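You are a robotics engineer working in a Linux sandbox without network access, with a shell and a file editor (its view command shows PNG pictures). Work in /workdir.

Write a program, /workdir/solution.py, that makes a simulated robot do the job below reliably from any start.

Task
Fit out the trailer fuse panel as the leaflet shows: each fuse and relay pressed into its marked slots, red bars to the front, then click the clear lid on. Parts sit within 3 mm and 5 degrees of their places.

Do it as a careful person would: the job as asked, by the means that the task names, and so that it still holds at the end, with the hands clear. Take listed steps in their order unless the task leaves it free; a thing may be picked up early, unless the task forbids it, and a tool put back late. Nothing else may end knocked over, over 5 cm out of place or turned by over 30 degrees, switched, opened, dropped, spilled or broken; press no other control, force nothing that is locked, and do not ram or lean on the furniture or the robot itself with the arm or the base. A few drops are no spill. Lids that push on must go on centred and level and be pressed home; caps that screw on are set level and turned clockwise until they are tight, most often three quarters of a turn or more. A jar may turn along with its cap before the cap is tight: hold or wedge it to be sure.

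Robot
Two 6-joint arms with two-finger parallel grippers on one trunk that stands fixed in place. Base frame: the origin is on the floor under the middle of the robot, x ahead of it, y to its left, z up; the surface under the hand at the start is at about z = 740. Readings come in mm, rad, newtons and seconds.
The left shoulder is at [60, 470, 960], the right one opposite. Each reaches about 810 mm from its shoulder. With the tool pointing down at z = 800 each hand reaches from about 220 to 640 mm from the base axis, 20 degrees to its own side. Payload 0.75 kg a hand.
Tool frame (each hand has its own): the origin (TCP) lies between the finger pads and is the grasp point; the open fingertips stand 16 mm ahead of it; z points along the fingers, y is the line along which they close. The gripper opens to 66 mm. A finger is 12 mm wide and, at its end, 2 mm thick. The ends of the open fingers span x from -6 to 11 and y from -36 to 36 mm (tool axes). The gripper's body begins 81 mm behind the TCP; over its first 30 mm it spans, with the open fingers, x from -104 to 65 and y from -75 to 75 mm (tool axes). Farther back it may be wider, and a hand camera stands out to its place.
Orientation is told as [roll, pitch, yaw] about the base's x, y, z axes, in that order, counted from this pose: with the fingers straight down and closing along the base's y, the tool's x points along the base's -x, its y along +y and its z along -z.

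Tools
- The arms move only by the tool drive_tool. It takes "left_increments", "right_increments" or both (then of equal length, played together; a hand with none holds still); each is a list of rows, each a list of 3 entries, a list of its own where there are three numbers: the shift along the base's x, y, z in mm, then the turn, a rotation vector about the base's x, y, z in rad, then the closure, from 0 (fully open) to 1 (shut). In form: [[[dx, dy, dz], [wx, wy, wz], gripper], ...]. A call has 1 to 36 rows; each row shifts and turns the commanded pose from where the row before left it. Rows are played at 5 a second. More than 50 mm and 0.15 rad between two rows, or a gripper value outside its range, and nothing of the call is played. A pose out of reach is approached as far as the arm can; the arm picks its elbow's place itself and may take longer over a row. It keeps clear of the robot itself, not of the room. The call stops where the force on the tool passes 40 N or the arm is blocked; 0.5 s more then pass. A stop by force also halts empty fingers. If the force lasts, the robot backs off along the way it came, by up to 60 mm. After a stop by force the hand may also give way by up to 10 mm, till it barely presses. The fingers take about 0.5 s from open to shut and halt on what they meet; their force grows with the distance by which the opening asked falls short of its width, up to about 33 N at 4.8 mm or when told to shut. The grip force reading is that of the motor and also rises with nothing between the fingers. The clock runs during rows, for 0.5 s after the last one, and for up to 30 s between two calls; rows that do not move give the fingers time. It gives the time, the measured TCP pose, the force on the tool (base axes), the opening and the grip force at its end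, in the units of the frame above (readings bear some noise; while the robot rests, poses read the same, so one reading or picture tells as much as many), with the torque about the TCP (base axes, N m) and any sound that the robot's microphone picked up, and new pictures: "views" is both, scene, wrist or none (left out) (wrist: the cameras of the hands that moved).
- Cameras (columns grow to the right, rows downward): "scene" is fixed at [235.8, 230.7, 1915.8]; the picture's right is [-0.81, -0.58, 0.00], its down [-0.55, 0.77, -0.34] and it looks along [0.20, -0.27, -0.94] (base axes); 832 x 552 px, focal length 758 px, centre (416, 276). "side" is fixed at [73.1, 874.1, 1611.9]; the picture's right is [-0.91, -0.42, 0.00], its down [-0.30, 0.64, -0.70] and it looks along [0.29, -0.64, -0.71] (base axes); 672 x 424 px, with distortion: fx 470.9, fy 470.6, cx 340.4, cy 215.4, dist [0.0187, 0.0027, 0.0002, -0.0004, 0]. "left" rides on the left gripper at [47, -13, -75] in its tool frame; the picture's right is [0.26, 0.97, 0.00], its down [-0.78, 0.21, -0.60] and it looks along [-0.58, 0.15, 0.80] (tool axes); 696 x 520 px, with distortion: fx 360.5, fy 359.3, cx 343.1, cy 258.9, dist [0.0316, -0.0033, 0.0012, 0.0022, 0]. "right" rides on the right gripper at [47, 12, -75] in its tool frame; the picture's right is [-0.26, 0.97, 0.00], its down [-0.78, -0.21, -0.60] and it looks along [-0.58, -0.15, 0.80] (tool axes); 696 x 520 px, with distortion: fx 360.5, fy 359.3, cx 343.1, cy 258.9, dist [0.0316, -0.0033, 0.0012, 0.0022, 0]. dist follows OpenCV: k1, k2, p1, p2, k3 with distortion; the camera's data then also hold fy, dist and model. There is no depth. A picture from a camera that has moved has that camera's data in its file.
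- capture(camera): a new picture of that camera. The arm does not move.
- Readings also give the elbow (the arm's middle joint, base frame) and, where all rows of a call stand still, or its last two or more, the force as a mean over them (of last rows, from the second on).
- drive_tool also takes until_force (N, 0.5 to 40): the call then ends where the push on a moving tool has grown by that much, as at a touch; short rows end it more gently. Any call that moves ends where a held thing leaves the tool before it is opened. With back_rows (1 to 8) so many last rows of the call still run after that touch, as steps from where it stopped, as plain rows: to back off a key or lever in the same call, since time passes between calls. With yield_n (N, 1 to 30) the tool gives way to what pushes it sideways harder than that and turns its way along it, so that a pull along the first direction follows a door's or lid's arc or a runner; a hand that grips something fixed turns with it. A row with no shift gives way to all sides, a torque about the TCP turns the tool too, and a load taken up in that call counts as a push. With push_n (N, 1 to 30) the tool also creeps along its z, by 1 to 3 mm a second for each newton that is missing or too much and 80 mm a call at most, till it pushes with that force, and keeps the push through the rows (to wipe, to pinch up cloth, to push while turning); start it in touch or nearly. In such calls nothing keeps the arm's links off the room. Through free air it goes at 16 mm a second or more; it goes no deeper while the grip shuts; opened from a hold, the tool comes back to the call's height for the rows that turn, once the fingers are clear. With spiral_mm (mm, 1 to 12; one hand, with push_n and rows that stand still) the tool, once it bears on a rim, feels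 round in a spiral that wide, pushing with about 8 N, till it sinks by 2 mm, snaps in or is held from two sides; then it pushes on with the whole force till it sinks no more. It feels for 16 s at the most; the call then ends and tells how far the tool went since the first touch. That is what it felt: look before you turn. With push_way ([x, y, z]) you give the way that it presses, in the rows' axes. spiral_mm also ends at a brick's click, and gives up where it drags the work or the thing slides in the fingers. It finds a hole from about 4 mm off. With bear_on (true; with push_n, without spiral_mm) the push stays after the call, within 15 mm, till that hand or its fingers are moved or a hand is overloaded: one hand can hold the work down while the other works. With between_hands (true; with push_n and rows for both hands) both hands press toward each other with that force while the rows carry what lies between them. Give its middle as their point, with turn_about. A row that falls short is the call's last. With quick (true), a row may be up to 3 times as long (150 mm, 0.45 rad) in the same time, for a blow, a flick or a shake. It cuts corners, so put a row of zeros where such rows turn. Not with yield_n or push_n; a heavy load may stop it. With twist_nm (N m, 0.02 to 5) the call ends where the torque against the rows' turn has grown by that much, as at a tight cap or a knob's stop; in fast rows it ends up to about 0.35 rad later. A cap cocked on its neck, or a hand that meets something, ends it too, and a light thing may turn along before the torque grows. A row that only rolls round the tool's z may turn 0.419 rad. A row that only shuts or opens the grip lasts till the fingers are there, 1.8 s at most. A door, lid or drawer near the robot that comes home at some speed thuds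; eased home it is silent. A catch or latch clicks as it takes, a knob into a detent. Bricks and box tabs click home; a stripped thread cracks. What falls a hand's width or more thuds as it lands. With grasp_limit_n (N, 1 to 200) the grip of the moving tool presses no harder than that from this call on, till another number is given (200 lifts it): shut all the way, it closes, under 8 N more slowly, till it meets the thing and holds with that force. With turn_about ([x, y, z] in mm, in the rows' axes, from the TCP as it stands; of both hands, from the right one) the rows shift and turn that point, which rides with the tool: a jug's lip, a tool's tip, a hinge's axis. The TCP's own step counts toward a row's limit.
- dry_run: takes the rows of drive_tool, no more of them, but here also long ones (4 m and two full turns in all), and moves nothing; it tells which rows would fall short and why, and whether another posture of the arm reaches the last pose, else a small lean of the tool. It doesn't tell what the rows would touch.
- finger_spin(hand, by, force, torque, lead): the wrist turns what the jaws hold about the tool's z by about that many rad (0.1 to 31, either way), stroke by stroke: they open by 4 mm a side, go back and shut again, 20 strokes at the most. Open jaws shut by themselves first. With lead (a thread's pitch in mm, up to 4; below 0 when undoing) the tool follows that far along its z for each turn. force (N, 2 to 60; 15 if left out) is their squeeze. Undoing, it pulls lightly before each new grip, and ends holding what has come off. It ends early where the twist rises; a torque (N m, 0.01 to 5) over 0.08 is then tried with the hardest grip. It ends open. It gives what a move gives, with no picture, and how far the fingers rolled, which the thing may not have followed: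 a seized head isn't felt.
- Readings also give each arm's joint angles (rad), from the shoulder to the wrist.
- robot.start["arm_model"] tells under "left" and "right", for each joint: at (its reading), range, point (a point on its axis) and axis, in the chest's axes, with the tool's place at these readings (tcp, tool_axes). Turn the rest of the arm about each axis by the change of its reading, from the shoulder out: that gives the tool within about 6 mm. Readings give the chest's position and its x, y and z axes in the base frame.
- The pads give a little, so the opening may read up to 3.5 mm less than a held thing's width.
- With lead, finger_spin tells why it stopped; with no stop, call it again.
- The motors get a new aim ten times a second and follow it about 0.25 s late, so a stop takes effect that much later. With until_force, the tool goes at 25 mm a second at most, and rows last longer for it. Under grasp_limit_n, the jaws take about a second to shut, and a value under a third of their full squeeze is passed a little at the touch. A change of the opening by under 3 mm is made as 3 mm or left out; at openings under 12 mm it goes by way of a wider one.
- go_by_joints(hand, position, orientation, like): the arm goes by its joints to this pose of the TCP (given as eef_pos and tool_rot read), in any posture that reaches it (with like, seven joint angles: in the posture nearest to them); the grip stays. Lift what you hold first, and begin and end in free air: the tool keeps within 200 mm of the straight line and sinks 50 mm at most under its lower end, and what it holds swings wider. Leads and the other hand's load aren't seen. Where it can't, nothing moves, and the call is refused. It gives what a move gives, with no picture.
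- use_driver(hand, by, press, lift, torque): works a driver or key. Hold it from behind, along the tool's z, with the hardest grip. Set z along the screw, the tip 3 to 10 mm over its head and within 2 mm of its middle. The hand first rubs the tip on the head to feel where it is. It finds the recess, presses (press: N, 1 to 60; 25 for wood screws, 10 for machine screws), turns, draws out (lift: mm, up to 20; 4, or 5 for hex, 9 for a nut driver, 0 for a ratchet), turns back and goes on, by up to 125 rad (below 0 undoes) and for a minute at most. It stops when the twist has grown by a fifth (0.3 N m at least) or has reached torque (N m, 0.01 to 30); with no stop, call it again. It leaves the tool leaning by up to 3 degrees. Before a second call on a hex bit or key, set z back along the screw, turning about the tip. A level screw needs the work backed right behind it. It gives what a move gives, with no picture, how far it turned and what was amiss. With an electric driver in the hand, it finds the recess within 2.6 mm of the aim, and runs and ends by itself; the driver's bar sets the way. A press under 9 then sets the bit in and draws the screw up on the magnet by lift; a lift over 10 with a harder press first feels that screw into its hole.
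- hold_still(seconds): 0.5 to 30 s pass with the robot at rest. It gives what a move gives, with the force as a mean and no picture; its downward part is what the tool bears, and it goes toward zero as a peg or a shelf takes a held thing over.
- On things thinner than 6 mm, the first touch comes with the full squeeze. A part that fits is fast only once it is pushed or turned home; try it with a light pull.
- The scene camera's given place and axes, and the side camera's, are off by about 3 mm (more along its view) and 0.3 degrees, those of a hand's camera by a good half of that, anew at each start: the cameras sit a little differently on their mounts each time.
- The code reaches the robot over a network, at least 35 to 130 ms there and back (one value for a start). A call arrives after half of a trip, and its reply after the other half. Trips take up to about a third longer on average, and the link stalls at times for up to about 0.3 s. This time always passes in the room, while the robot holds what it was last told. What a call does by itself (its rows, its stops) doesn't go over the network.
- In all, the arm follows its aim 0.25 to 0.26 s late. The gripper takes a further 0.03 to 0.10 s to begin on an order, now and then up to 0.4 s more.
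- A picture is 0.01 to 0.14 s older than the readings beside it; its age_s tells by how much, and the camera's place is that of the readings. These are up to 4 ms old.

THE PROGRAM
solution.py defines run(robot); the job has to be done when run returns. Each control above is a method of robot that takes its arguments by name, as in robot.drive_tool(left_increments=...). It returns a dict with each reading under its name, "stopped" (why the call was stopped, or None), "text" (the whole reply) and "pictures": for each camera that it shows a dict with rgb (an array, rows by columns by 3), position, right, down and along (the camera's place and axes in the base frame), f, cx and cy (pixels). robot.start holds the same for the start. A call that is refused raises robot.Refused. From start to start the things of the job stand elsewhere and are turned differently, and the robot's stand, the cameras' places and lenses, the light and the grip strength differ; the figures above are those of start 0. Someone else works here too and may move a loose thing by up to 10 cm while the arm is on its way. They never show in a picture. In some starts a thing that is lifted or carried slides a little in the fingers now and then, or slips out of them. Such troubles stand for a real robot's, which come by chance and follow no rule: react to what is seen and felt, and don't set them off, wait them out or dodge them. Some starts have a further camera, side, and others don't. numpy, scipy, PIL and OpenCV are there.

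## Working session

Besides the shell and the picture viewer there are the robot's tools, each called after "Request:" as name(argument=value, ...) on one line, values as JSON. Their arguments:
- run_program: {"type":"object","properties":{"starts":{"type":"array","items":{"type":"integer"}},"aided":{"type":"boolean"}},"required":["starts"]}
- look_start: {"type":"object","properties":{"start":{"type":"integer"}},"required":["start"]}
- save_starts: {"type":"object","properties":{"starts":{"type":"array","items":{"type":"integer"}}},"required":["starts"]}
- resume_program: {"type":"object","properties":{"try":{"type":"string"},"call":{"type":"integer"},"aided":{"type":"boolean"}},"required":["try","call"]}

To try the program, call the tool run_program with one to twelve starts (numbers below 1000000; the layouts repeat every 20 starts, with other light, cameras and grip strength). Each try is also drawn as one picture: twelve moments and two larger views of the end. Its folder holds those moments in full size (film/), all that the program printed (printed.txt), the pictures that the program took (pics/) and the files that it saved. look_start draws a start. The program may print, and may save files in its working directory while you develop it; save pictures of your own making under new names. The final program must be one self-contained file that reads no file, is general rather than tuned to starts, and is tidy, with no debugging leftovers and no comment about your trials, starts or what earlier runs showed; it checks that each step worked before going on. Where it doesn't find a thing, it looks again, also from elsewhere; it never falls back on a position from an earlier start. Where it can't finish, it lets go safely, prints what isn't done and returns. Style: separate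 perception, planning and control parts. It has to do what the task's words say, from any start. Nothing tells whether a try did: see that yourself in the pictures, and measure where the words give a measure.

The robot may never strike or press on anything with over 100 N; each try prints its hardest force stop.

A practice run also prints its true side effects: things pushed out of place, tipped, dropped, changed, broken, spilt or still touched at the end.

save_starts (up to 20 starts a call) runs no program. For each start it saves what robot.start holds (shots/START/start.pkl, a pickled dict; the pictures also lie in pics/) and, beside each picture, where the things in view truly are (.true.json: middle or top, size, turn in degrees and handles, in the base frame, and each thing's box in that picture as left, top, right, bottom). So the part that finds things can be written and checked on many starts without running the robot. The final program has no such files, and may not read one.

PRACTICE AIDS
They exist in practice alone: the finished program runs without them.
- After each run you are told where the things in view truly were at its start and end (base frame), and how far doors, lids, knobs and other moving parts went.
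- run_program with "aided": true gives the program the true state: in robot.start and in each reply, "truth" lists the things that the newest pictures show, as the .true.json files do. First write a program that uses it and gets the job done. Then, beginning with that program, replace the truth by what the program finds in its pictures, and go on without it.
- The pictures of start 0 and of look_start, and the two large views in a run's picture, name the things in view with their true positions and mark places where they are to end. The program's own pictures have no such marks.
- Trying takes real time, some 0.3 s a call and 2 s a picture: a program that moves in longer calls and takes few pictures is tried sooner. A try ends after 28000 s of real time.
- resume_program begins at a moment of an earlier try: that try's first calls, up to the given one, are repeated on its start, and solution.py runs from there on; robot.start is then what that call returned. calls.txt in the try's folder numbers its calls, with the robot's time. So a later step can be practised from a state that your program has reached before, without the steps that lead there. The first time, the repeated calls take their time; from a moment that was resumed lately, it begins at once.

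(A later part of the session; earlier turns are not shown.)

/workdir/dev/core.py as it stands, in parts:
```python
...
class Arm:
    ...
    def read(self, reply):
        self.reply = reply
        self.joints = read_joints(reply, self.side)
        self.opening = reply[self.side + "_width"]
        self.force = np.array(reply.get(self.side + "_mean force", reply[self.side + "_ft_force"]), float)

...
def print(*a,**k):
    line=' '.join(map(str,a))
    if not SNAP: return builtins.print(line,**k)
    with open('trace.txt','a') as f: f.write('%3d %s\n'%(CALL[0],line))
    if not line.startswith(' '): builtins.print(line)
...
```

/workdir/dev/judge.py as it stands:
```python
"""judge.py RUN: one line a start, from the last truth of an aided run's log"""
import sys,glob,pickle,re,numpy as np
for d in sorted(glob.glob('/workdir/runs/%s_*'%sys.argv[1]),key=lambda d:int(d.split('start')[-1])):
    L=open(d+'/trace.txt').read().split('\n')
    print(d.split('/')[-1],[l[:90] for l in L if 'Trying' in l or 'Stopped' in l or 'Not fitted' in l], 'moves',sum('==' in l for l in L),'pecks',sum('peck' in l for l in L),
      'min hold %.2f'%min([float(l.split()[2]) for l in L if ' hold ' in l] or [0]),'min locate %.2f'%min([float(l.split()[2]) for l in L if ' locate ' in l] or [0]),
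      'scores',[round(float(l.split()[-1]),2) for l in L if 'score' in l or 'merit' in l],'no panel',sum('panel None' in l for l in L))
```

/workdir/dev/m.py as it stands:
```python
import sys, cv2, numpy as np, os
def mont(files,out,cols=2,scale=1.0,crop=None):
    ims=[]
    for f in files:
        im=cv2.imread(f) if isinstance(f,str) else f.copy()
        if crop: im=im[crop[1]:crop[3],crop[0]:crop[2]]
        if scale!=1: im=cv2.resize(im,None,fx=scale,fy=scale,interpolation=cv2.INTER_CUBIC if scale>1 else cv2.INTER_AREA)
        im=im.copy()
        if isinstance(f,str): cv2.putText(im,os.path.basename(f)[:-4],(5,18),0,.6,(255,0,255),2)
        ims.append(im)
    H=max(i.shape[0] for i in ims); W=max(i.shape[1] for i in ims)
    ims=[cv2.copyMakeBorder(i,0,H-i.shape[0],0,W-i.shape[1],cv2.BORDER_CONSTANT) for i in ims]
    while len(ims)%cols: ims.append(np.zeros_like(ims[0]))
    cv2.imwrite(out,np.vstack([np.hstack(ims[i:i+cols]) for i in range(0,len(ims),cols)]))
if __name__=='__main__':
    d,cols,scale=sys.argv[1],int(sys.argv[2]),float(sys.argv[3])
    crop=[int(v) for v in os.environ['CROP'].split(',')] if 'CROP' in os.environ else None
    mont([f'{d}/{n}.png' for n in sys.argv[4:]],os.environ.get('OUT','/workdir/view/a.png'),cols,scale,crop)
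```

Request:
run_program(starts=[60,61,62,63,64,65,66,67,68,69,70,71], aided=true)

```text
start 60: the program ran to its end; ended at 862 s after 381 calls; force stops 0; side effects: none; picture: runs/036_start60/film.png
truly, at the start (base frame, mm): plug-in relay middle [510.0, -196.0, 767.0], turned -7.0 degrees; plug-in relay middle [574.0, -203.0, 767.0], turned -97.0 degrees; plug-in relay middle [447.0, -188.0, 767.0], turned 173.0 degrees; maxi fuse middle [610.0, 147.0, 765.0], turned -101.0 degrees; maxi fuse middle [519.0, 166.0, 765.0], turned -101.0 degrees; maxi fuse middle [655.0, 138.0, 765.0], turned -101.0 degrees; maxi fuse middle [565.0, 157.0, 765.0], turned -101.0 degrees; clear panel lid middle [407.0, -9.0, 770.0], turned -86.0 degrees; wooden relay block middle [510.0, -196.0, 750.0], turned -97.0 degrees; wooden fuse block middle [587.0, 152.0, 750.0], turned -101.0 degrees; banded short socket middle [460.0, 385.0, 759.0], turned -61.0 degrees; banded short socket middle [535.0, 380.0, 759.0], turned -77.0 degrees; banded short socket middle [470.0, 450.0, 759.0], turned -135.0 degrees; banded deep socket middle [620.0, 380.0, 778.0], turned -109.0 degrees; banded short socket middle [545.0, 445.0, 759.0], turned -93.0 degrees; banded deep socket middle [630.0, 450.0, 778.0], turned -125.0 degrees
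truly, at the end (base frame, mm): plug-in relay middle [574.0, 22.0, 778.0], turned -90.0 degrees; plug-in relay middle [574.0, -30.0, 778.0], turned -90.0 degrees; plug-in relay middle [574.0, -82.0, 777.0], turned -90.0 degrees; maxi fuse middle [529.0, 27.0, 775.0], turned -90.0 degrees; maxi fuse middle [529.0, -11.0, 776.0], turned -90.0 degrees; maxi fuse middle [529.0, -49.0, 775.0], turned -90.0 degrees; maxi fuse middle [529.0, -88.0, 775.0], turned -90.0 degrees; clear panel lid middle [550.0, -30.0, 792.0], turned -90.0 degrees; banded short socket middle [470.0, 450.0, 759.0], turned -135.0 degrees; banded short socket middle [460.0, 385.0, 759.0], turned -61.0 degrees; banded short socket middle [545.0, 445.0, 759.0], turned -93.0 degrees; banded short socket middle [535.0, 380.0, 759.0], turned -77.0 degrees; socket holder middle [560.0, 670.0, 753.0], turned -90.0 degrees
Trying again, since the 30 A fuse is not where it was.
All relays, fuses and the lid are fitted.

start 61: the program ran to its end; ended at 570 s after 259 calls; force stops 0; side effects: none; picture: runs/036_start61/film.png
truly, at the start (base frame, mm): plug-in relay middle [423.0, -262.0, 767.0], turned -1.0 degrees; plug-in relay middle [487.0, -263.0, 767.0], turned -91.0 degrees; plug-in relay middle [359.0, -261.0, 767.0], turned 179.0 degrees; maxi fuse middle [373.0, 85.0, 765.0], turned -79.0 degrees; maxi fuse middle [283.0, 68.0, 765.0], turned -79.0 degrees; maxi fuse middle [418.0, 94.0, 765.0], turned -79.0 degrees; maxi fuse middle [328.0, 76.0, 765.0], turned -79.0 degrees; clear panel lid middle [321.0, -119.0, 770.0], turned -106.0 degrees; wooden fuse block middle [351.0, 81.0, 750.0], turned -79.0 degrees; wooden relay block middle [423.0, -262.0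, 750.0], turned -91.0 degrees; banded short socket middle [360.0, 335.0, 759.0], turned -61.0 degrees; banded short socket middle [435.0, 330.0, 759.0], turned -77.0 degrees; banded deep socket middle [520.0, 330.0, 778.0], turned -109.0 degrees; banded short socket middle [370.0, 400.0, 759.0], turned -135.0 degrees; banded short socket middle [445.0, 395.0, 759.0], turned -93.0 degrees; banded deep socket middle [530.0, 400.0, 778.0], turned -125.0 degrees
truly, at the end (base frame, mm): plug-in relay middle [474.0, -28.0, 778.0], turned -90.0 degrees; plug-in relay middle [474.0, -80.0, 778.0], turned -90.0 degrees; plug-in relay middle [474.0, -132.0, 778.0], turned -90.0 degrees; maxi fuse middle [429.0, -23.0, 775.0], turned -90.0 degrees; maxi fuse middle [429.0, -62.0, 775.0], turned -90.0 degrees; maxi fuse middle [429.0, -99.0, 775.0], turned -90.0 degrees; maxi fuse middle [429.0, -138.0, 775.0], turned -90.0 degrees; clear panel lid middle [450.0, -80.0, 792.0], turned -90.0 degrees; banded short socket middle [370.0, 400.0, 759.0], turned -135.0 degrees; banded short socket middle [360.0, 335.0, 759.0], turned -61.0 degrees; banded short socket middle [445.0, 395.0, 759.0], turned -93.0 degrees; socket holder middle [460.0, 620.0, 753.0], turned -90.0 degrees; banded short socket middle [435.0, 330.0, 759.0], turned -77.0 degrees; banded deep socket middle [530.0, 400.0, 778.0], turned -125.0 degrees; wooden relay block middle [413.0, -267.0, 750.0], turned -91.0 degrees; banded deep socket middle [520.0, 330.0, 778.0], turned -109.0 degrees
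All relays, fuses and the lid are fitted.

start 62: the program ran to its end; ended at 613 s after 269 calls; force stops 0; side effects: none; picture: runs/036_start62/film.png
truly, at the start (base frame, mm): plug-in relay middle [326.0, -279.0, 767.0], turned -18.0 degrees; plug-in relay middle [387.0, -299.0, 767.0], turned -108.0 degrees; plug-in relay middle [265.0, -260.0, 767.0], turned 162.0 degrees; maxi fuse middle [409.0, 164.0, 765.0], turned -83.0 degrees; maxi fuse middle [318.0, 153.0, 765.0], turned -83.0 degrees; maxi fuse middle [455.0, 170.0, 765.0], turned -83.0 degrees; maxi fuse middle [363.0, 159.0, 765.0], turned -83.0 degrees; clear panel lid middle [271.0, -74.0, 770.0], turned -93.0 degrees; wooden relay block middle [326.0, -279.0, 750.0], turned -108.0 degrees; wooden fuse block middle [386.0, 162.0, 750.0], turned -83.0 degrees; fuse panel leaflet middle [606.0, 24.0, 873.0], turned -91.0 degrees; banded short socket middle [310.0, 335.0, 759.0], turned -61.0 degrees; banded short socket middle [385.0, 330.0, 759.0], turned -77.0 degrees; banded deep socket middle [470.0, 330.0, 778.0], turned -109.0 degrees
truly, at the end (base frame, mm): plug-in relay middle [424.0, -28.0, 778.0], turned -90.0 degrees; plug-in relay middle [424.0, -80.0, 777.0], turned -90.0 degrees; plug-in relay middle [424.0, -132.0, 777.0], turned -90.0 degrees; maxi fuse middle [379.0, -23.0, 775.0], turned -90.0 degrees; maxi fuse middle [379.0, -61.0, 775.0], turned -90.0 degrees; maxi fuse middle [379.0, -99.0, 775.0], turned -90.0 degrees; maxi fuse middle [379.0, -137.0, 775.0], turned -90.0 degrees; clear panel lid middle [400.0, -80.0, 792.0], turned -90.0 degrees; banded short socket middle [320.0, 400.0, 759.0], turned -135.0 degrees; banded short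 socket middle [310.0, 335.0, 759.0], turned -61.0 degrees; banded short socket middle [395.0, 395.0, 759.0], turned -93.0 degrees; socket holder middle [410.0, 620.0, 753.0], turned -90.0 degrees; banded short socket middle [385.0, 330.0, 759.0], turned -77.0 degrees; wooden relay block middle [319.0, -285.0, 750.0], turned -107.0 degrees; banded deep socket middle [480.0, 400.0, 778.0], turned -125.0 degrees; banded deep socket middle [470.0, 330.0, 778.0], turned -109.0 degrees
All relays, fuses and the lid are fitted.

start 63: the program ran to its end; ended at 619 s after 282 calls; force stops 0; side effects: none; picture: runs/036_start63/film.png
truly, at the start (base frame, mm): plug-in relay middle [440.0, -211.0, 767.0], turned -13.0 degrees; plug-in relay middle [503.0, -225.0, 767.0], turned -103.0 degrees; plug-in relay middle [378.0, -197.0, 767.0], turned 167.0 degrees; maxi fuse middle [466.0, 222.0, 765.0], turned -61.0 degrees; maxi fuse middle [385.0, 178.0, 765.0], turned -61.0 degrees; maxi fuse middle [507.0, 244.0, 765.0], turned -61.0 degrees; maxi fuse middle [426.0, 200.0, 765.0], turned -61.0 degrees; clear panel lid middle [297.0, 2.0, 770.0], turned -99.0 degrees; wooden fuse block middle [446.0, 211.0, 750.0], turned -61.0 degrees; wooden relay block middle [440.0, -211.0, 750.0], turned -103.0 degrees; banded short socket middle [360.0, 385.0, 759.0], turned -61.0 degrees; banded short socket middle [435.0, 380.0, 759.0], turned -77.0 degrees; banded deep socket middle [520.0, 380.0, 778.0], turned -109.0 degrees; banded short socket middle [370.0, 450.0, 759.0], turned -135.0 degrees; fuse panel leaflet middle [682.0, -89.0, 873.0], turned -83.0 degrees
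truly, at the end (base frame, mm): plug-in relay middle [474.0, 22.0, 778.0], turned -90.0 degrees; plug-in relay middle [474.0, -30.0, 778.0], turned -90.0 degrees; plug-in relay middle [474.0, -82.0, 778.0], turned -90.0 degrees; maxi fuse middle [429.0, 28.0, 775.0], turned -90.0 degrees; maxi fuse middle [429.0, -10.0, 775.0], turned -90.0 degrees; maxi fuse middle [429.0, -48.0, 775.0], turned -90.0 degrees; maxi fuse middle [429.0, -87.0, 775.0], turned -90.0 degrees; clear panel lid middle [450.0, -30.0, 792.0], turned -90.0 degrees; banded short socket middle [370.0, 450.0, 759.0], turned -135.0 degrees; banded short socket middle [360.0, 385.0, 759.0], turned -61.0 degrees; banded short socket middle [445.0, 445.0, 759.0], turned -93.0 degrees; banded short socket middle [435.0, 380.0, 759.0], turned -77.0 degrees; socket holder middle [460.0, 670.0, 753.0], turned -90.0 degrees; banded deep socket middle [520.0, 380.0, 778.0], turned -109.0 degrees; wooden relay block middle [436.0, -215.0, 750.0], turned -102.0 degrees; wooden fuse block middle [430.0, 214.0, 750.0], turned -60.0 degrees
All relays, fuses and the lid are fitted.

start 64: the program ran to its end; ended at 574 s after 266 calls; force stops 0; side effects: none; picture: runs/036_start64/film.png
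truly, at the start (base frame, mm): plug-in relay middle [370.0, -179.0, 767.0], turned -19.0 degrees; plug-in relay middle [431.0, -199.0, 767.0], turned -109.0 degrees; plug-in relay middle [310.0, -158.0, 767.0], turned 161.0 degrees; maxi fuse middle [435.0, 228.0, 765.0], turned -51.0 degrees; maxi fuse middle [364.0, 171.0, 765.0], turned -51.0 degrees; maxi fuse middle [471.0, 257.0, 765.0], turned -51.0 degrees; maxi fuse middle [400.0, 199.0, 765.0], turned -51.0 degrees; clear panel lid middle [292.0, 3.0, 770.0], turned -90.0 degrees; wooden relay block middle [370.0, -179.0, 750.0], turned -109.0 degrees; wooden fuse block middle [417.0, 214.0, 750.0], turned -51.0 degrees; fuse panel leaflet middle [673.0, -107.0, 873.0], turned -81.0 degrees; banded short socket middle [360.0, 435.0, 759.0], turned -61.0 degrees; banded short socket middle [435.0, 430.0, 759.0], turned -77.0 degrees; banded deep socket middle [520.0, 430.0, 778.0], turned -109.0 degrees; banded short socket middle [370.0, 500.0, 759.0], turned -135.0 degrees; banded short socket middle [445.0, 495.0, 759.0], turned -93.0 degrees
truly, at the end (base frame, mm): plug-in relay middle [474.0, 72.0, 778.0], turned -90.0 degrees; plug-in relay middle [474.0, 20.0, 778.0], turned -90.0 degrees; plug-in relay middle [474.0, -32.0, 778.0], turned -90.0 degrees; maxi fuse middle [429.0, 77.0, 775.0], turned -90.0 degrees; maxi fuse middle [429.0, 39.0, 775.0], turned -90.0 degrees; maxi fuse middle [429.0, 1.0, 775.0], turned -90.0 degrees; maxi fuse middle [429.0, -36.0, 775.0], turned -90.0 degrees; clear panel lid middle [450.0, 20.0, 792.0], turned -90.0 degrees; banded short socket middle [370.0, 500.0, 759.0], turned -135.0 degrees; banded short socket middle [360.0, 435.0, 759.0], turned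 -61.0 degrees; banded short socket middle [445.0, 495.0, 759.0], turned -93.0 degrees; banded short socket middle [435.0, 430.0, 759.0], turned -77.0 degrees; banded deep socket middle [530.0, 500.0, 778.0], turned -125.0 degrees; banded deep socket middle [520.0, 430.0, 778.0], turned -109.0 degrees; socket holder middle [460.0, 720.0, 753.0], turned -90.0 degrees; wooden fuse block middle [401.0, 222.0, 750.0], turned -51.0 degrees
All relays, fuses and the lid are fitted.

start 65: the program ran to its end; ended at 580 s after 261 calls; force stops 0; side effects: none; picture: runs/036_start65/film.png
truly, at the start (base frame, mm): plug-in relay middle [355.0, -372.0, 767.0], turned -16.0 degrees; plug-in relay middle [416.0, -390.0, 767.0], turned -106.0 degrees; plug-in relay middle [293.0, -355.0, 767.0], turned 164.0 degrees; maxi fuse middle [405.0, 14.0, 765.0], turned -102.0 degrees; maxi fuse middle [315.0, 33.0, 765.0], turned -102.0 degrees; maxi fuse middle [450.0, 5.0, 765.0], turned -102.0 degrees; maxi fuse middle [360.0, 24.0, 765.0], turned -102.0 degrees; clear panel lid middle [309.0, -186.0, 770.0], turned 99.0 degrees; wooden fuse block middle [383.0, 19.0, 750.0], turned -102.0 degrees; wooden relay block middle [355.0, -372.0, 750.0], turned -106.0 degrees; banded short socket middle [360.0, 235.0, 759.0], turned -61.0 degrees; banded short socket middle [435.0, 230.0, 759.0], turned -77.0 degrees; banded short socket middle [370.0, 300.0, 759.0], turned -135.0 degrees; banded short socket middle [445.0, 295.0, 759.0], turned -93.0 degrees; fuse panel leaflet middle [694.0, -213.0, 873.0], turned -99.0 degrees
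truly, at the end (base frame, mm): plug-in relay middle [474.0, -128.0, 778.0], turned -89.0 degrees; plug-in relay middle [474.0, -180.0, 777.0], turned -90.0 degrees; plug-in relay middle [474.0, -232.0, 777.0], turned -90.0 degrees; maxi fuse middle [429.0, -124.0, 775.0], turned -90.0 degrees; maxi fuse middle [429.0, -162.0, 775.0], turned -90.0 degrees; maxi fuse middle [429.0, -200.0, 775.0], turned -90.0 degrees; maxi fuse middle [429.0, -237.0, 775.0], turned -90.0 degrees; clear panel lid middle [450.0, -180.0, 792.0], turned 90.0 degrees; wooden relay block middle [348.0, -376.0, 750.0], turned -106.0 degrees; socket holder middle [460.0, 520.0, 753.0], turned -90.0 degrees; banded short socket middle [370.0, 300.0, 759.0], turned -135.0 degrees; banded short socket middle [445.0, 295.0, 759.0], turned -93.0 degrees; banded short socket middle [360.0, 235.0, 759.0], turned -61.0 degrees; banded short socket middle [435.0, 230.0, 759.0], turned -77.0 degrees
All relays, fuses and the lid are fitted.

start 66: the program ran to its end; ended at 701 s after 291 calls; force stops 0; side effects: none; picture: runs/036_start66/film.png
truly, at the start (base frame, mm): plug-in relay middle [450.0, -248.0, 767.0], turned 15.0 degrees; plug-in relay middle [512.0, -231.0, 767.0], turned -75.0 degrees; plug-in relay middle [388.0, -265.0, 767.0], turned -165.0 degrees; maxi fuse middle [478.0, 153.0, 765.0], turned -92.0 degrees; maxi fuse middle [386.0, 156.0, 765.0], turned -92.0 degrees; maxi fuse middle [524.0, 152.0, 765.0], turned -92.0 degrees; maxi fuse middle [432.0, 154.0, 765.0], turned -92.0 degrees; clear panel lid middle [354.0, 16.0, 770.0], turned -85.0 degrees; wooden relay block middle [450.0, -248.0, 750.0], turned -75.0 degrees; wooden fuse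 block middle [455.0, 154.0, 750.0], turned -92.0 degrees; banded short socket middle [410.0, 385.0, 759.0], turned -61.0 degrees; banded short socket middle [485.0, 380.0, 759.0], turned -77.0 degrees; banded deep socket middle [570.0, 380.0, 778.0], turned -109.0 degrees; banded short socket middle [420.0, 450.0, 759.0], turned -135.0 degrees
truly, at the end (base frame, mm): plug-in relay middle [524.0, 22.0, 778.0], turned -90.0 degrees; plug-in relay middle [524.0, -30.0, 778.0], turned -90.0 degrees; plug-in relay middle [524.0, -82.0, 778.0], turned -90.0 degrees; maxi fuse middle [479.0, 27.0, 775.0], turned -90.0 degrees; maxi fuse middle [479.0, -11.0, 775.0], turned -90.0 degrees; maxi fuse middle [479.0, -49.0, 775.0], turned -90.0 degrees; maxi fuse middle [479.0, -87.0, 775.0], turned -90.0 degrees; clear panel lid middle [500.0, -30.0, 792.0], turned -90.0 degrees; banded short socket middle [420.0, 450.0, 759.0], turned -135.0 degrees; banded short socket middle [410.0, 385.0, 759.0], turned -61.0 degrees; banded short socket middle [495.0, 445.0, 759.0], turned -93.0 degrees; banded short socket middle [485.0, 380.0, 759.0], turned -77.0 degrees; socket holder middle [510.0, 670.0, 753.0], turned -90.0 degrees; banded deep socket middle [580.0, 450.0, 778.0], turned -125.0 degrees; banded deep socket middle [570.0, 380.0, 778.0], turned -109.0 degrees; wooden relay block middle [444.0, -252.0, 750.0], turned -75.0 degrees
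All relays, fuses and the lid are fitted.

start 67: the program ran to its end; ended at 674 s after 315 calls; force stops 0; side effects: none; picture: runs/036_start67/film.png
truly, at the start (base frame, mm): plug-in relay middle [313.0, -245.0, 767.0], turned 23.0 degrees; plug-in relay middle [372.0, -220.0, 767.0], turned -67.0 degrees; plug-in relay middle [254.0, -270.0, 767.0], turned -157.0 degrees; maxi fuse middle [442.0, 161.0, 765.0], turned -71.0 degrees; maxi fuse middle [355.0, 131.0, 765.0], turned -71.0 degrees; maxi fuse middle [486.0, 176.0, 765.0], turned -71.0 degrees; maxi fuse middle [399.0, 146.0, 765.0], turned -71.0 degrees; clear panel lid middle [266.0, -20.0, 770.0], turned -89.0 degrees; wooden fuse block middle [421.0, 154.0, 750.0], turned -71.0 degrees; wooden relay block middle [313.0, -245.0, 750.0], turned -67.0 degrees; fuse panel leaflet middle [648.0, 81.0, 873.0], turned -91.0 degrees; banded short socket middle [385.0, 380.0, 759.0], turned -77.0 degrees; banded short socket middle [310.0, 385.0, 759.0], turned -61.0 degrees; banded deep socket middle [470.0, 380.0, 778.0], turned -109.0 degrees; banded short socket middle [320.0, 450.0, 759.0], turned -135.0 degrees; banded short socket middle [395.0, 445.0, 759.0], turned -93.0 degrees
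truly, at the end (base frame, mm): plug-in relay middle [424.0, 22.0, 778.0], turned -90.0 degrees; plug-in relay middle [424.0, -30.0, 778.0], turned -90.0 degrees; plug-in relay middle [424.0, -82.0, 778.0], turned -90.0 degrees; maxi fuse middle [379.0, 28.0, 775.0], turned -90.0 degrees; maxi fuse middle [379.0, -10.0, 775.0], turned -90.0 degrees; maxi fuse middle [379.0, -49.0, 775.0], turned -90.0 degrees; maxi fuse middle [379.0, -87.0, 775.0], turned -90.0 degrees; clear panel lid middle [400.0, -30.0, 792.0], turned -90.0 degrees; banded short socket middle [320.0, 450.0, 759.0], turned -135.0 degrees; banded short socket middle [310.0, 385.0, 759.0], turned -61.0 degrees; banded short socket middle [395.0, 445.0, 759.0], turned -93.0 degrees; banded short socket middle [385.0, 380.0, 759.0], turned -77.0 degrees; banded deep socket middle [480.0, 450.0, 778.0], turned -125.0 degrees; socket holder middle [410.0, 670.0, 753.0], turned -90.0 degrees; banded deep socket middle [470.0, 380.0, 778.0], turned -109.0 degrees; wooden relay block middle [308.0, -249.0, 750.0], turned -66.0 degrees
Trying again, since the TURN relay is not where it was.
All relays, fuses and the lid are fitted.

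start 68: the program ran to its end; ended at 575 s after 258 calls; force stops 0; side effects: none; picture: runs/036_start68/film.png
truly, at the start (base frame, mm): plug-in relay middle [371.0, -329.0, 767.0], turned -34.0 degrees; plug-in relay middle [424.0, -365.0, 767.0], turned -124.0 degrees; plug-in relay middle [319.0, -293.0, 767.0], turned 146.0 degrees; maxi fuse middle [393.0, 98.0, 765.0], turned -118.0 degrees; maxi fuse middle [312.0, 141.0, 765.0], turned -118.0 degrees; maxi fuse middle [433.0, 76.0, 765.0], turned -118.0 degrees; maxi fuse middle [352.0, 119.0, 765.0], turned -118.0 degrees; clear panel lid middle [249.0, -67.0, 770.0], turned -93.0 degrees; wooden fuse block middle [373.0, 109.0, 750.0], turned -118.0 degrees; wooden relay block middle [371.0, -329.0, 750.0], turned -124.0 degrees; banded short socket middle [385.0, 280.0, 759.0], turned -77.0 degrees; banded short socket middle [310.0, 285.0, 759.0], turned -61.0 degrees; banded deep socket middle [470.0, 280.0, 778.0], turned -109.0 degrees; banded short socket middle [395.0, 345.0, 759.0], turned -93.0 degrees; banded short socket middle [320.0, 350.0, 759.0], turned -135.0 degrees; banded deep socket middle [480.0, 350.0, 778.0], turned -125.0 degrees
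truly, at the end (base frame, mm): plug-in relay middle [424.0, -78.0, 778.0], turned -90.0 degrees; plug-in relay middle [424.0, -130.0, 778.0], turned -90.0 degrees; plug-in relay middle [424.0, -182.0, 778.0], turned -90.0 degrees; maxi fuse middle [379.0, -73.0, 775.0], turned -90.0 degrees; maxi fuse middle [379.0, -111.0, 775.0], turned -90.0 degrees; maxi fuse middle [379.0, -149.0, 775.0], turned -90.0 degrees; maxi fuse middle [379.0, -188.0, 775.0], turned -90.0 degrees; clear panel lid middle [400.0, -130.0, 792.0], turned -90.0 degrees; banded short socket middle [320.0, 350.0, 759.0], turned -135.0 degrees; socket holder middle [410.0, 570.0, 753.0], turned -90.0 degrees; wooden relay block middle [364.0, -332.0, 750.0], turned -124.0 degrees; banded short socket middle [395.0, 345.0, 759.0], turned -93.0 degrees; banded short socket middle [310.0, 285.0, 759.0], turned -61.0 degrees; banded deep socket middle [480.0, 350.0, 778.0], turned -125.0 degrees; banded short socket middle [385.0, 280.0, 759.0], turned -77.0 degrees; banded deep socket middle [470.0, 280.0, 778.0], turned -109.0 degrees
All relays, fuses and the lid are fitted.

start 69: the program ran to its end; ended at 570 s after 262 calls; force stops 0; side effects: none; picture: runs/036_start69/film.png
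truly, at the start (base frame, mm): plug-in relay middle [372.0, -160.0, 767.0], turned 8.0 degrees; plug-in relay middle [436.0, -151.0, 767.0], turned -82.0 degrees; plug-in relay middle [309.0, -169.0, 767.0], turned -172.0 degrees; maxi fuse middle [437.0, 242.0, 765.0], turned -78.0 degrees; maxi fuse middle [348.0, 223.0, 765.0], turned -78.0 degrees; maxi fuse middle [482.0, 252.0, 765.0], turned -78.0 degrees; maxi fuse middle [392.0, 232.0, 765.0], turned -78.0 degrees; clear panel lid middle [300.0, -6.0, 770.0], turned -90.0 degrees; wooden relay block middle [372.0, -160.0, 750.0], turned -82.0 degrees; wooden fuse block middle [415.0, 237.0, 750.0], turned -78.0 degrees; banded short socket middle [360.0, 435.0, 759.0], turned -61.0 degrees; banded short socket middle [435.0, 430.0, 759.0], turned -77.0 degrees; banded deep socket middle [520.0, 430.0, 778.0], turned -109.0 degrees; fuse panel leaflet middle [683.0, 128.0, 873.0], turned -84.0 degrees; banded short socket middle [370.0, 500.0, 759.0], turned -135.0 degrees; banded short socket middle [445.0, 495.0, 759.0], turned -93.0 degrees
truly, at the end (base frame, mm): plug-in relay middle [474.0, 72.0, 778.0], turned -90.0 degrees; plug-in relay middle [474.0, 20.0, 778.0], turned -90.0 degrees; plug-in relay middle [474.0, -33.0, 778.0], turned -89.0 degrees; maxi fuse middle [429.0, 77.0, 775.0], turned -90.0 degrees; maxi fuse middle [429.0, 39.0, 774.0], turned -90.0 degrees; maxi fuse middle [429.0, 2.0, 775.0], turned -90.0 degrees; maxi fuse middle [429.0, -36.0, 775.0], turned -90.0 degrees; clear panel lid middle [450.0, 20.0, 792.0], turned -90.0 degrees; banded short socket middle [370.0, 500.0, 759.0], turned -135.0 degrees; banded short socket middle [360.0, 435.0, 759.0], turned -61.0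 degrees; banded short socket middle [445.0, 495.0, 759.0], turned -93.0 degrees; banded short socket middle [435.0, 430.0, 759.0], turned -77.0 degrees; banded deep socket middle [530.0, 500.0, 778.0], turned -125.0 degrees; banded deep socket middle [520.0, 430.0, 778.0], turned -109.0 degrees; socket holder middle [460.0, 720.0, 753.0], turned -90.0 degrees; wooden fuse block middle [394.0, 244.0, 750.0], turned -77.0 degrees
All relays, fuses and the lid are fitted.

start 70: the program ran to its end; ended at 586 s after 265 calls; force stops 0; side effects: none; picture: runs/036_start70/film.png
truly, at the start (base frame, mm): plug-in relay middle [444.0, -297.0, 767.0], turned 22.0 degrees; plug-in relay middle [504.0, -273.0, 767.0], turned -68.0 degrees; plug-in relay middle [385.0, -320.0, 767.0], turned -158.0 degrees; maxi fuse middle [467.0, 120.0, 765.0], turned -100.0 degrees; maxi fuse middle [376.0, 135.0, 765.0], turned -100.0 degrees; maxi fuse middle [512.0, 112.0, 765.0], turned -100.0 degrees; maxi fuse middle [421.0, 127.0, 765.0], turned -100.0 degrees; clear panel lid middle [310.0, -66.0, 770.0], turned 72.0 degrees; wooden relay block middle [444.0, -297.0, 750.0], turned -68.0 degrees; wooden fuse block middle [444.0, 124.0, 750.0], turned -100.0 degrees; banded short socket middle [360.0, 335.0, 759.0], turned -61.0 degrees; banded short socket middle [435.0, 330.0, 759.0], turned -77.0 degrees; fuse panel leaflet middle [682.0, -74.0, 873.0], turned -82.0 degrees; banded deep socket middle [520.0, 330.0, 778.0], turned -109.0 degrees; banded short socket middle [370.0, 400.0, 759.0], turned -135.0 degrees; banded short socket middle [445.0, 395.0, 759.0], turned -93.0 degrees
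truly, at the end (base frame, mm): plug-in relay middle [474.0, -28.0, 778.0], turned -90.0 degrees; plug-in relay middle [474.0, -80.0, 778.0], turned -90.0 degrees; plug-in relay middle [474.0, -132.0, 778.0], turned -90.0 degrees; maxi fuse middle [429.0, -23.0, 775.0], turned -90.0 degrees; maxi fuse middle [429.0, -61.0, 775.0], turned -90.0 degrees; maxi fuse middle [429.0, -99.0, 775.0], turned -90.0 degrees; maxi fuse middle [429.0, -138.0, 775.0], turned -90.0 degrees; clear panel lid middle [450.0, -80.0, 792.0], turned 90.0 degrees; banded short socket middle [370.0, 400.0, 759.0], turned -135.0 degrees; banded short socket middle [360.0, 335.0, 759.0], turned -61.0 degrees; banded short socket middle [445.0, 395.0, 759.0], turned -93.0 degrees; socket holder middle [460.0, 620.0, 753.0], turned -90.0 degrees; banded short socket middle [435.0, 330.0, 759.0], turned -77.0 degrees; wooden relay block middle [433.0, -302.0, 750.0], turned -68.0 degrees; banded deep socket middle [530.0, 400.0, 778.0], turned -125.0 degrees; banded deep socket middle [520.0, 330.0, 778.0], turned -109.0 degrees
All relays, fuses and the lid are fitted.

start 71: the program ran to its end; ended at 584 s after 267 calls; force stops 0; side effects: none; picture: runs/036_start71/film.png
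truly, at the start (base frame, mm): plug-in relay middle [382.0, -309.0, 767.0], turned -2.0 degrees; plug-in relay middle [446.0, -311.0, 767.0], turned -92.0 degrees; plug-in relay middle [318.0, -307.0, 767.0], turned 178.0 degrees; maxi fuse middle [389.0, 96.0, 765.0], turned -93.0 degrees; maxi fuse middle [297.0, 101.0, 765.0], turned -93.0 degrees; maxi fuse middle [435.0, 94.0, 765.0], turned -93.0 degrees; maxi fuse middle [343.0, 99.0, 765.0], turned -93.0 degrees; clear panel lid middle [245.0, -113.0, 770.0], turned 87.0 degrees; wooden fuse block middle [366.0, 97.0, 750.0], turned -93.0 degrees; wooden relay block middle [382.0, -309.0, 750.0], turned -92.0 degrees; banded short socket middle [385.0, 330.0, 759.0], turned -77.0 degrees; fuse panel leaflet middle [658.0, -54.0, 873.0], turned -84.0 degrees; banded short socket middle [310.0, 335.0, 759.0], turned -61.0 degrees; banded deep socket middle [470.0, 330.0, 778.0], turned -109.0 degrees; banded short socket middle [395.0, 395.0, 759.0], turned -93.0 degrees; banded short socket middle [320.0, 400.0, 759.0], turned -135.0 degrees
truly, at the end (base frame, mm): plug-in relay middle [424.0, -29.0, 778.0], turned -89.0 degrees; plug-in relay middle [424.0, -80.0, 777.0], turned -90.0 degrees; plug-in relay middle [424.0, -132.0, 778.0], turned -90.0 degrees; maxi fuse middle [379.0, -23.0, 775.0], turned -90.0 degrees; maxi fuse middle [379.0, -62.0, 775.0], turned -90.0 degrees; maxi fuse middle [379.0, -98.0, 775.0], turned -90.0 degrees; maxi fuse middle [379.0, -138.0, 775.0], turned -90.0 degrees; clear panel lid middle [400.0, -80.0, 792.0], turned 90.0 degrees; banded short socket middle [320.0, 400.0, 759.0], turned -135.0 degrees; banded short socket middle [310.0, 335.0, 759.0], turned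 -61.0 degrees; banded short socket middle [395.0, 395.0, 759.0], turned -93.0 degrees; socket holder middle [410.0, 620.0, 753.0], turned -90.0 degrees; banded short socket middle [385.0, 330.0, 759.0], turned -77.0 degrees; wooden relay block middle [379.0, -309.0, 750.0], turned -92.0 degrees; banded deep socket middle [480.0, 400.0, 778.0], turned -125.0 degrees; banded deep socket middle [470.0, 330.0, 778.0], turned -109.0 degrees
All relays, fuses and the lid are fitted.
```

```bash
cd /workdir; python3 dev/judge.py 036; cat dev/t77.out; grep -n -B14 -A16 "Trying" runs/036_start60/trace.txt | cut -c1-140;  grep -n -B8 -A8 "Trying" runs/036_start67/trace.txt | cut -c1-140
```

```text
036_start60 ['306 Trying again, since the 30 A fuse is not where it was.'] moves 12 pecks 11 min hold 0.64 min locate 0.55 scores [0.73, 0.49, 0.4, 2.3] no panel 0
036_start61 [] moves 8 pecks 10 min hold 0.59 min locate 0.61 scores [0.75, 0.51, 0.47, 2.24] no panel 0
036_start62 [] moves 8 pecks 16 min hold 0.65 min locate 0.73 scores [0.76, 0.52, 0.42, 2.3] no panel 0
036_start63 [] moves 8 pecks 19 min hold 0.65 min locate 0.67 scores [0.74, 0.47, 0.28, 2.14] no panel 0
036_start64 [] moves 8 pecks 12 min hold 0.60 min locate 0.62 scores [0.79, 0.49, 0.38, 2.3] no panel 0
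036_start65 [] moves 8 pecks 9 min hold 0.61 min locate 0.59 scores [0.72, 0.49, 0.34, 2.17] no panel 0
036_start66 [] moves 9 pecks 11 min hold 0.67 min locate 0.67 scores [0.74, 0.5, 0.39, 2.18] no panel 0
036_start67 ['119 Trying again, since the TURN relay is not where it was.'] moves 9 pecks 17 min hold 0.57 min locate 0.54 scores [0.73, 0.49, 0.4, 2.11] no panel 0
036_start68 [] moves 8 pecks 9 min hold 0.72 min locate 0.71 scores [0.78, 0.56, 0.44, 2.12] no panel 0
036_start69 [] moves 8 pecks 11 min hold 0.68 min locate 0.65 scores [0.78, 0.49, 0.41, 2.23] no panel 0
036_start70 [] moves 8 pecks 14 min hold 0.68 min locate 0.66 scores [0.7, 0.5, 0.44, 2.08] no panel 0
036_start71 [] moves 8 pecks 12 min hold 0.57 min locate 0.58 scores [0.76, 0.5, 0.45, 1.82] no panel 0
start1 50 TAIL relay 2 | score: 0.85 0.83 e7 t4 | both: 0.85 0.83 e7 t4 | bad: 0.85 0.83 e7 t4
start1 139 TURN relay 90 | score: 0.65 0.85 e5 t89 | both: 0.65 0.85 e5 t89 | bad: 0.65 0.85 e5 t89
start1 317 20 A fuse 88 | score: 0.70 0.80 e5 t89 | both: 0.70 0.80 e5 t89 | bad: 0.70 0.80 e5 t89
start2 167 40 A fuse 87 | score: 0.60 0.49 e10 t24 | both: 0.59 0.52 e4 t24 | bad: 0.60 0.50 e12 t24
start2 182 40 A fuse 87 | score: 0.63 0.51 e3 t24 | both: 0.63 0.51 e3 t24 | bad: 0.63 0.47 e10 t24
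start2 197 40 A fuse 87 | score: 0.68 0.50 e4 t27 | both: 0.68 0.50 e4 t27 | bad: 0.67 0.50 e4 t25
start2 212 40 A fuse 87 | score: 0.59 0.50 e3 t25 | both: 0.58 0.51 e3 t25 | bad: 0.50 0.50 e20 t75
start2 239 30 A fuse 84 | score: 0.46 0.71 e5 t81 | both: 0.46 0.74 e5 t83 | bad: 0.46 0.74 e5 t83
start2 254 40 A fuse 87 | score: 0.68 0.51 e3 t24 | both: 0.68 0.51 e3 t24 | bad: 0.68 0.51 e4 t24
start2 269 40 A fuse 87 | score: 0.60 0.53 e3 t24 | both: 0.60 0.53 e3 t24 | bad: 0.38 0.51 e27 t130
start2 294 20 A fuse 88 | score: 0.84 0.89 e5 t89 | both: 0.84 0.89 e5 t90 | bad: 0.84 0.89 e5 t90
start2 309 20 A fuse 88 | score: 0.91 0.85 e5 t92 | both: 0.91 0.85 e5 t92 | bad: 0.91 0.85 e5 t92
start2 316 40 A fuse 87 | score: 0.58 0.52 e4 t25 | both: 0.45 0.82 e6 t90 | bad: 0.45 0.82 e6 t90
start2 331 20 A fuse 88 | score: 0.91 0.85 e5 t91 | both: 0.91 0.86 e5 t92 | bad: 0.91 0.86 e5 t92
start2 338 40 A fuse 87 | score: 0.62 0.53 e4 t23 | both: 0.52 0.83 e6 t91 | bad: 0.52 0.83 e6 t91
start2 353 20 A fuse 88 | score: 0.88 0.87 e5 t92 | both: 0.88 0.88 e5 t91 | bad: 0.88 0.88 e5 t91
start2 360 40 A fuse 87 | score: 0.60 0.51 e3 t24 | both: 0.60 0.51 e3 t24 | bad: 0.58 0.51 e4 t23
start3 82 TURN relay 180 | score: 0.51 0.89 e2 t178 | both: 0.51 0.89 e2 t178 | bad: 0.39 0.43 e12 t8
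start3 151 STOP relay 90 | score: 0.74 0.86 e1 t91 | both: 0.74 0.86 e1 t92 | bad: 0.29 0.50 e9 t176
start3 171 STOP relay 90 | score: 0.72 0.84 e1 t92 | both: 0.72 0.87 e1 t91 | bad: 0.28 0.51 e8 t174
start3 227 TURN relay 0 | score: 0.79 0.90 e2 t5 | both: 0.79 0.90 e3 t2 | bad: 0.51 0.50 e7 t75
start3 253 TURN relay 90 | score: 0.76 0.85 e3 t90 | both: 0.76 0.85 e3 t91 | bad: 0.60 0.52 e11 t4
start3 363 40 A fuse 88 | score: 0.91 0.91 e2 t89 | both: 0.91 0.91 e2 t88 | bad: 
start3 463 40 A fuse 87 | score: 0.76 0.90 e2 t87 | both: 0.76 0.90 e2 t87 | bad: 0.64 0.45 e5 t26
start4 200 30 A fuse 88 | score: 0.67 0.81 e3 t84 | both: 0.65 0.84 e3 t89 | bad: 
start4 217 30 A fuse 88 | score: 0.73 0.58 e2 t77 | both: 0.71 0.86 e2 t86 | bad: 
start4 356 30 A fuse 0 | score: 0.51 0.48 e10 t23 | both: 0.51 0.48 e10 t23 | bad: 0.51 0.48 e10 t23
start5 48 TAIL relay 90 | score: 0.70 0.91 e4 t90 | both: 0.69 0.92 e4 t90 | bad: 0.70 0.92 e4 t90
start5 76 STOP relay 93 | score: 0.57 0.82 e2 t94 | both: 0.57 0.83 e2 t90 | bad: 0.38 0.53 e8 t114
start5 101 TURN relay 90 | score: 0.69 0.87 e3 t90 | both: 0.69 0.87 e3 t90 | bad: 0.33 0.52 e7 t175
start5 109 TAIL relay 90 | score: 0.68 0.90 e3 t91 | both: 0.68 0.90 e3 t91 | bad: 0.42 0.50 e13 t6
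start5 143 TAIL relay 91 | score: 0.71 0.88 e4 t91 | both: 0.70 0.89 e4 t88 | bad: 0.70 0.89 e4 t88
start5 235 STOP relay 93 | score: 0.55 0.67 e3 t95 | both: 0.54 0.74 e3 t92 | bad: 0.54 0.70 e5 t94
start6 108 TURN relay 90 | score: 0.66 0.86 e8 t91 | both: 0.66 0.86 e8 t90 | bad: 0.66 0.86 e8 t90
start6 238 40 A fuse 35 | score: 0.80 0.88 e6 t34 | both: 0.78 0.88 e7 t33 | bad: 0.78 0.88 e7 t33
start7 77 STOP relay 90 | score: 0.48 0.84 e1 t92 | both: 0.48 0.84 e2 t91 | bad: 0.39 0.51 e9 t3
start7 232 STOP relay 0 | score: 0.76 0.82 e2 t4 | both: 0.76 0.82 e2 t4 | bad: 0.51 0.52 e9 t30
start7 288 TURN relay 180 | score: 0.38 0.87 e3 t179 | both: 0.38 0.87 e3 t179 | bad: 0.33 0.56 e10 t7
start7 454 30 A fuse 88 | score: 0.86 0.90 e2 t90 | both: 0.86 0.91 e2 t90 | bad: 0.82 0.71 e4 t89
start7 577 30 A fuse 88 | score: 0.82 0.90 e1 t85 | both: 0.81 0.91 e1 t83 | bad: 
start7 594 30 A fuse 87 | score: 0.59 0.84 e3 t87 | both: 0.59 0.84 e3 t87 | bad: 0.52 0.54 e17 t23
start8 47 TAIL relay 101 | score: 0.70 0.86 e3 t102 | both: 0.70 0.86 e3 t102 | bad: 0.47 0.50 e13 t3
start8 301 30 A fuse 88 | score: 0.88 0.89 e4 t92 | both: 0.88 0.90 e4 t91 | bad: 0.88 0.90 e4 t91
start8 366 30 A fuse 88 | score: 0.83 0.91 e3 t89 | both: 0.83 0.92 e3 t90 | bad: 
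60.14490378444845
279-295    hold 0.75 114 [ 0.1  0.1 -0.1  0.   0.  -0. ]
280-295    hover [ 1.4 -0.2 -0.3 -0.1 -0.   0.4]
281-296    peck [ 0.  -0.4  2.4  0.2 -0.1 -0.1] [-3.7  2.9  3.6]
282-297    panel (np.float64(0.98), np.int64(112), array([ 0. , -0.1, -0.1, -0. , -0. ,  0. ]))
283-297    hold 0.76 94 [ 0.3  0.2 -0.2  0.1 -0.1 -0. ]
284-298    push 1 0 [-0.5  0.4 -9.3  0.5  0.4  0.1] [0.2 0.3 3.9]
285-299    push 3 0 [-0.3  0.7 -7.9  0.6  0.2  0.2] [-2.5  2.3  7. ]
286-300    push 6 0 [-0.5  0.6 -5.2  0.5  0.2  0.1] [ 0.6 -0.1  8. ]
287-301    push 10 0 [-0.6  0.5 -3.9  0.7  0.2 -0. ] [-2.1  2.6 13.7]
288-302    !! drive_tool None ['heard: snap']
289-302    push 14 0 [-0.6 -0.1  0.9  0.5  0.2 -0.1] [ 1.6 -1.2 14.7]
290-303    eased [-0.4 -0.1  0.7  0.5  0.1 -0.2] [0.9 0.6 4.4]
291-306    panel (np.float64(0.9), np.int64(112), array([ 0. ,  0.1,  0.1, -0. ,  0. , -0. ]))
292-306    locate 0.55 92 0.87 [-1.3 -1.  -0.3  0.1  0.3 -1.4]
293:306 Trying again, since the 30 A fuse is not where it was.
294-309    follow the relay block 0.73 0.73 [0. 0. 0. 0. 0. 0.]
295-309    follow the fuse block 0.81 0.81 [0. 0. 0. 0. 0. 0.]
296-309   == the 30 A fuse right [  2.1  -0.   21.3  54.1  -0.  171.7]
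297-314    locate 0.73 149 0.77 [-0.1 -0.4 -0.  -0.3 -0.3  0. ]
298-316    locate 0.7 123 0.95 [ 0.1  0.2 -0.2  0.3 -0.  -0.2]
299-316    reach [ 0.8 -0.1  1.3 -0.1 -0.1 -0.2] [1.2 0.9 1.2]
300-317    shut 7.0 [-2.7 -1.4  1.6]
301-318    pull 0 0.1925246364950226 [ 0.2  2.4 -3.4]
302-319    pull 4 0.7624874973901115 [ 0.8  2.5 -5.7]
303-320    pull 8 1.9538070657818025 [ 1.4  1.6 -7.5]
304-321    pull 12 2.9250534109546606 [ -3.   -2.  -10.1]
305-323    push 1 0 [-0.5  0.8 -1.1  0.2 -0.4  0.1] [-4.  -4.5  8.1]
306-324    push 3 0 [-0.5  0.5 -0.9  0.2 -0.4  0.2] [-5.  -4.3  9.1]
307-325    push 6 0 [-0.8  0.   0.  -0.1 -0.5  0.4] [ 0.6 -0.7 10.3]
308-326    push 10 0 [-1.1  0.   1.  -0.1 -0.5  0.4] [ 1.1  0.2 15.7]
309-327    push 14 0 [-1.   0.2  1.2 -0.2 -0.6  0.5] [-1.9 -1.7 18.2]
106-112    push 6 0 [ 0.1 -0.1 -5.   0.2  1.3  0.1] [-1.4  0.2 12.9]
107-113    push 10 0 [ 0.3 -0.3 -4.3  0.4  1.3 -0. ] [-3.4 -3.  17. ]
108-114    push 14 0 [ 0.1 -0.2 -3.6  0.3  1.5 -0.3] [-2.   0.6 21.7]
109-115    !! drive_tool None ['heard: snap']
110-115    push 18 0 [-0.2  0.  -0.1  0.3  1.5 -0.4] [-0.3  0.5 22. ]
111-116    eased [-0.1  0.  -0.2  0.2  1.4 -0.1] [-1.1 -0.9  6.3]
112-119    panel (np.float64(1.0), np.int64(137), array([-0.1, -0.1, -0.2, -0. ,  0. , -0. ]))
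113-119    locate 0.54 114 0.63 [ 1.1  0.5  0.6 -0.1  0.3  0.8]
114:119 Trying again, since the TURN relay is not where it was.
115-122    follow the relay block 0.64 0.65 [-0.1  2.   0.   0.   0.   1. ]
116-122    follow the fuse block 0.82 0.82 [0. 0. 0. 0. 0. 1.]
117-122   == the TURN relay left [  0.1   0.   23.5   0.  -20.    0. ]
118-127    locate 0.68 155 0.45 [ 2.1 -0.1  0.3 -0.1  0.   0.6]
119-128    reach [ 1.6 -1.   2.4  0.  -0.4  0. ] [-1.1  1.1  1.2]
120-130    locate 0.65 146 0.57 [ 0.1 -0.2 -0.2 -0.2  0.2  0.1]
121-130    reach [-0.4 -1.2  1.3  0.   0.2  0. ] [-0.5  0.6  1.9]
122-131    shut 26.4 [-0.1  1.4  3.5]
```

```bash
cd /workdir; cat dev/dbg.py; python3 - <<'E'
import cv2,numpy as np
fs=['runs/036_start60/v306_locate.jpg','runs/036_start67/v119_locate.jpg']
import glob,re
L=[]
for d in glob.glob('runs/03[36]_*'):
    T=open(d+'/trace.txt').read().split('\n')
    for a,b in zip(T,T[1:]):
        if ' locate ' in a and ('left at' in b or 'Trying' in b): L.append((float(a.split()[2]),d,int(a.split()[0])))
L.sort(); print([ (s,d[5:],c) for s,d,c in L[:12]], np.percentile([l[0] for l in L],[5,25,50,75]))
ims=[cv2.resize(cv2.imread('%s/v%03d_locate.jpg'%(d,c)),(480,480)) for s,d,c in L[:6]]
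cv2.imwrite('view/a.png',np.vstack([np.hstack(ims[:3]),np.hstack(ims[3:])]))
E
```

```text
import sys; sys.path.insert(0,'/workdir/dev')
import json, pickle, glob, os, time
import cv2, numpy as np
import core
from core import *
from m import mont
def load(base):
    d=json.load(open(base+'.json')); d['rgb']=cv2.imread(base+'.png')[:,:,::-1].copy(); return d
def show(ims,cols,f='a'): mont(ims,f'/workdir/view/{f}.png',cols)
[(0.41, '033_start43', 239), (0.54, '036_start67', 119), (0.55, '036_start60', 306), (0.58, '036_start71', 138), (0.59, '036_start65', 200), (0.61, '036_start61', 200), (0.62, '033_start40', 322), (0.62, '036_start60', 193), (0.62, '036_start61', 140), (0.63, '036_start60', 165), (0.64, '033_start40', 199), (0.65, '033_start40', 170)] [0.638 0.73  0.79  0.85 ]
```

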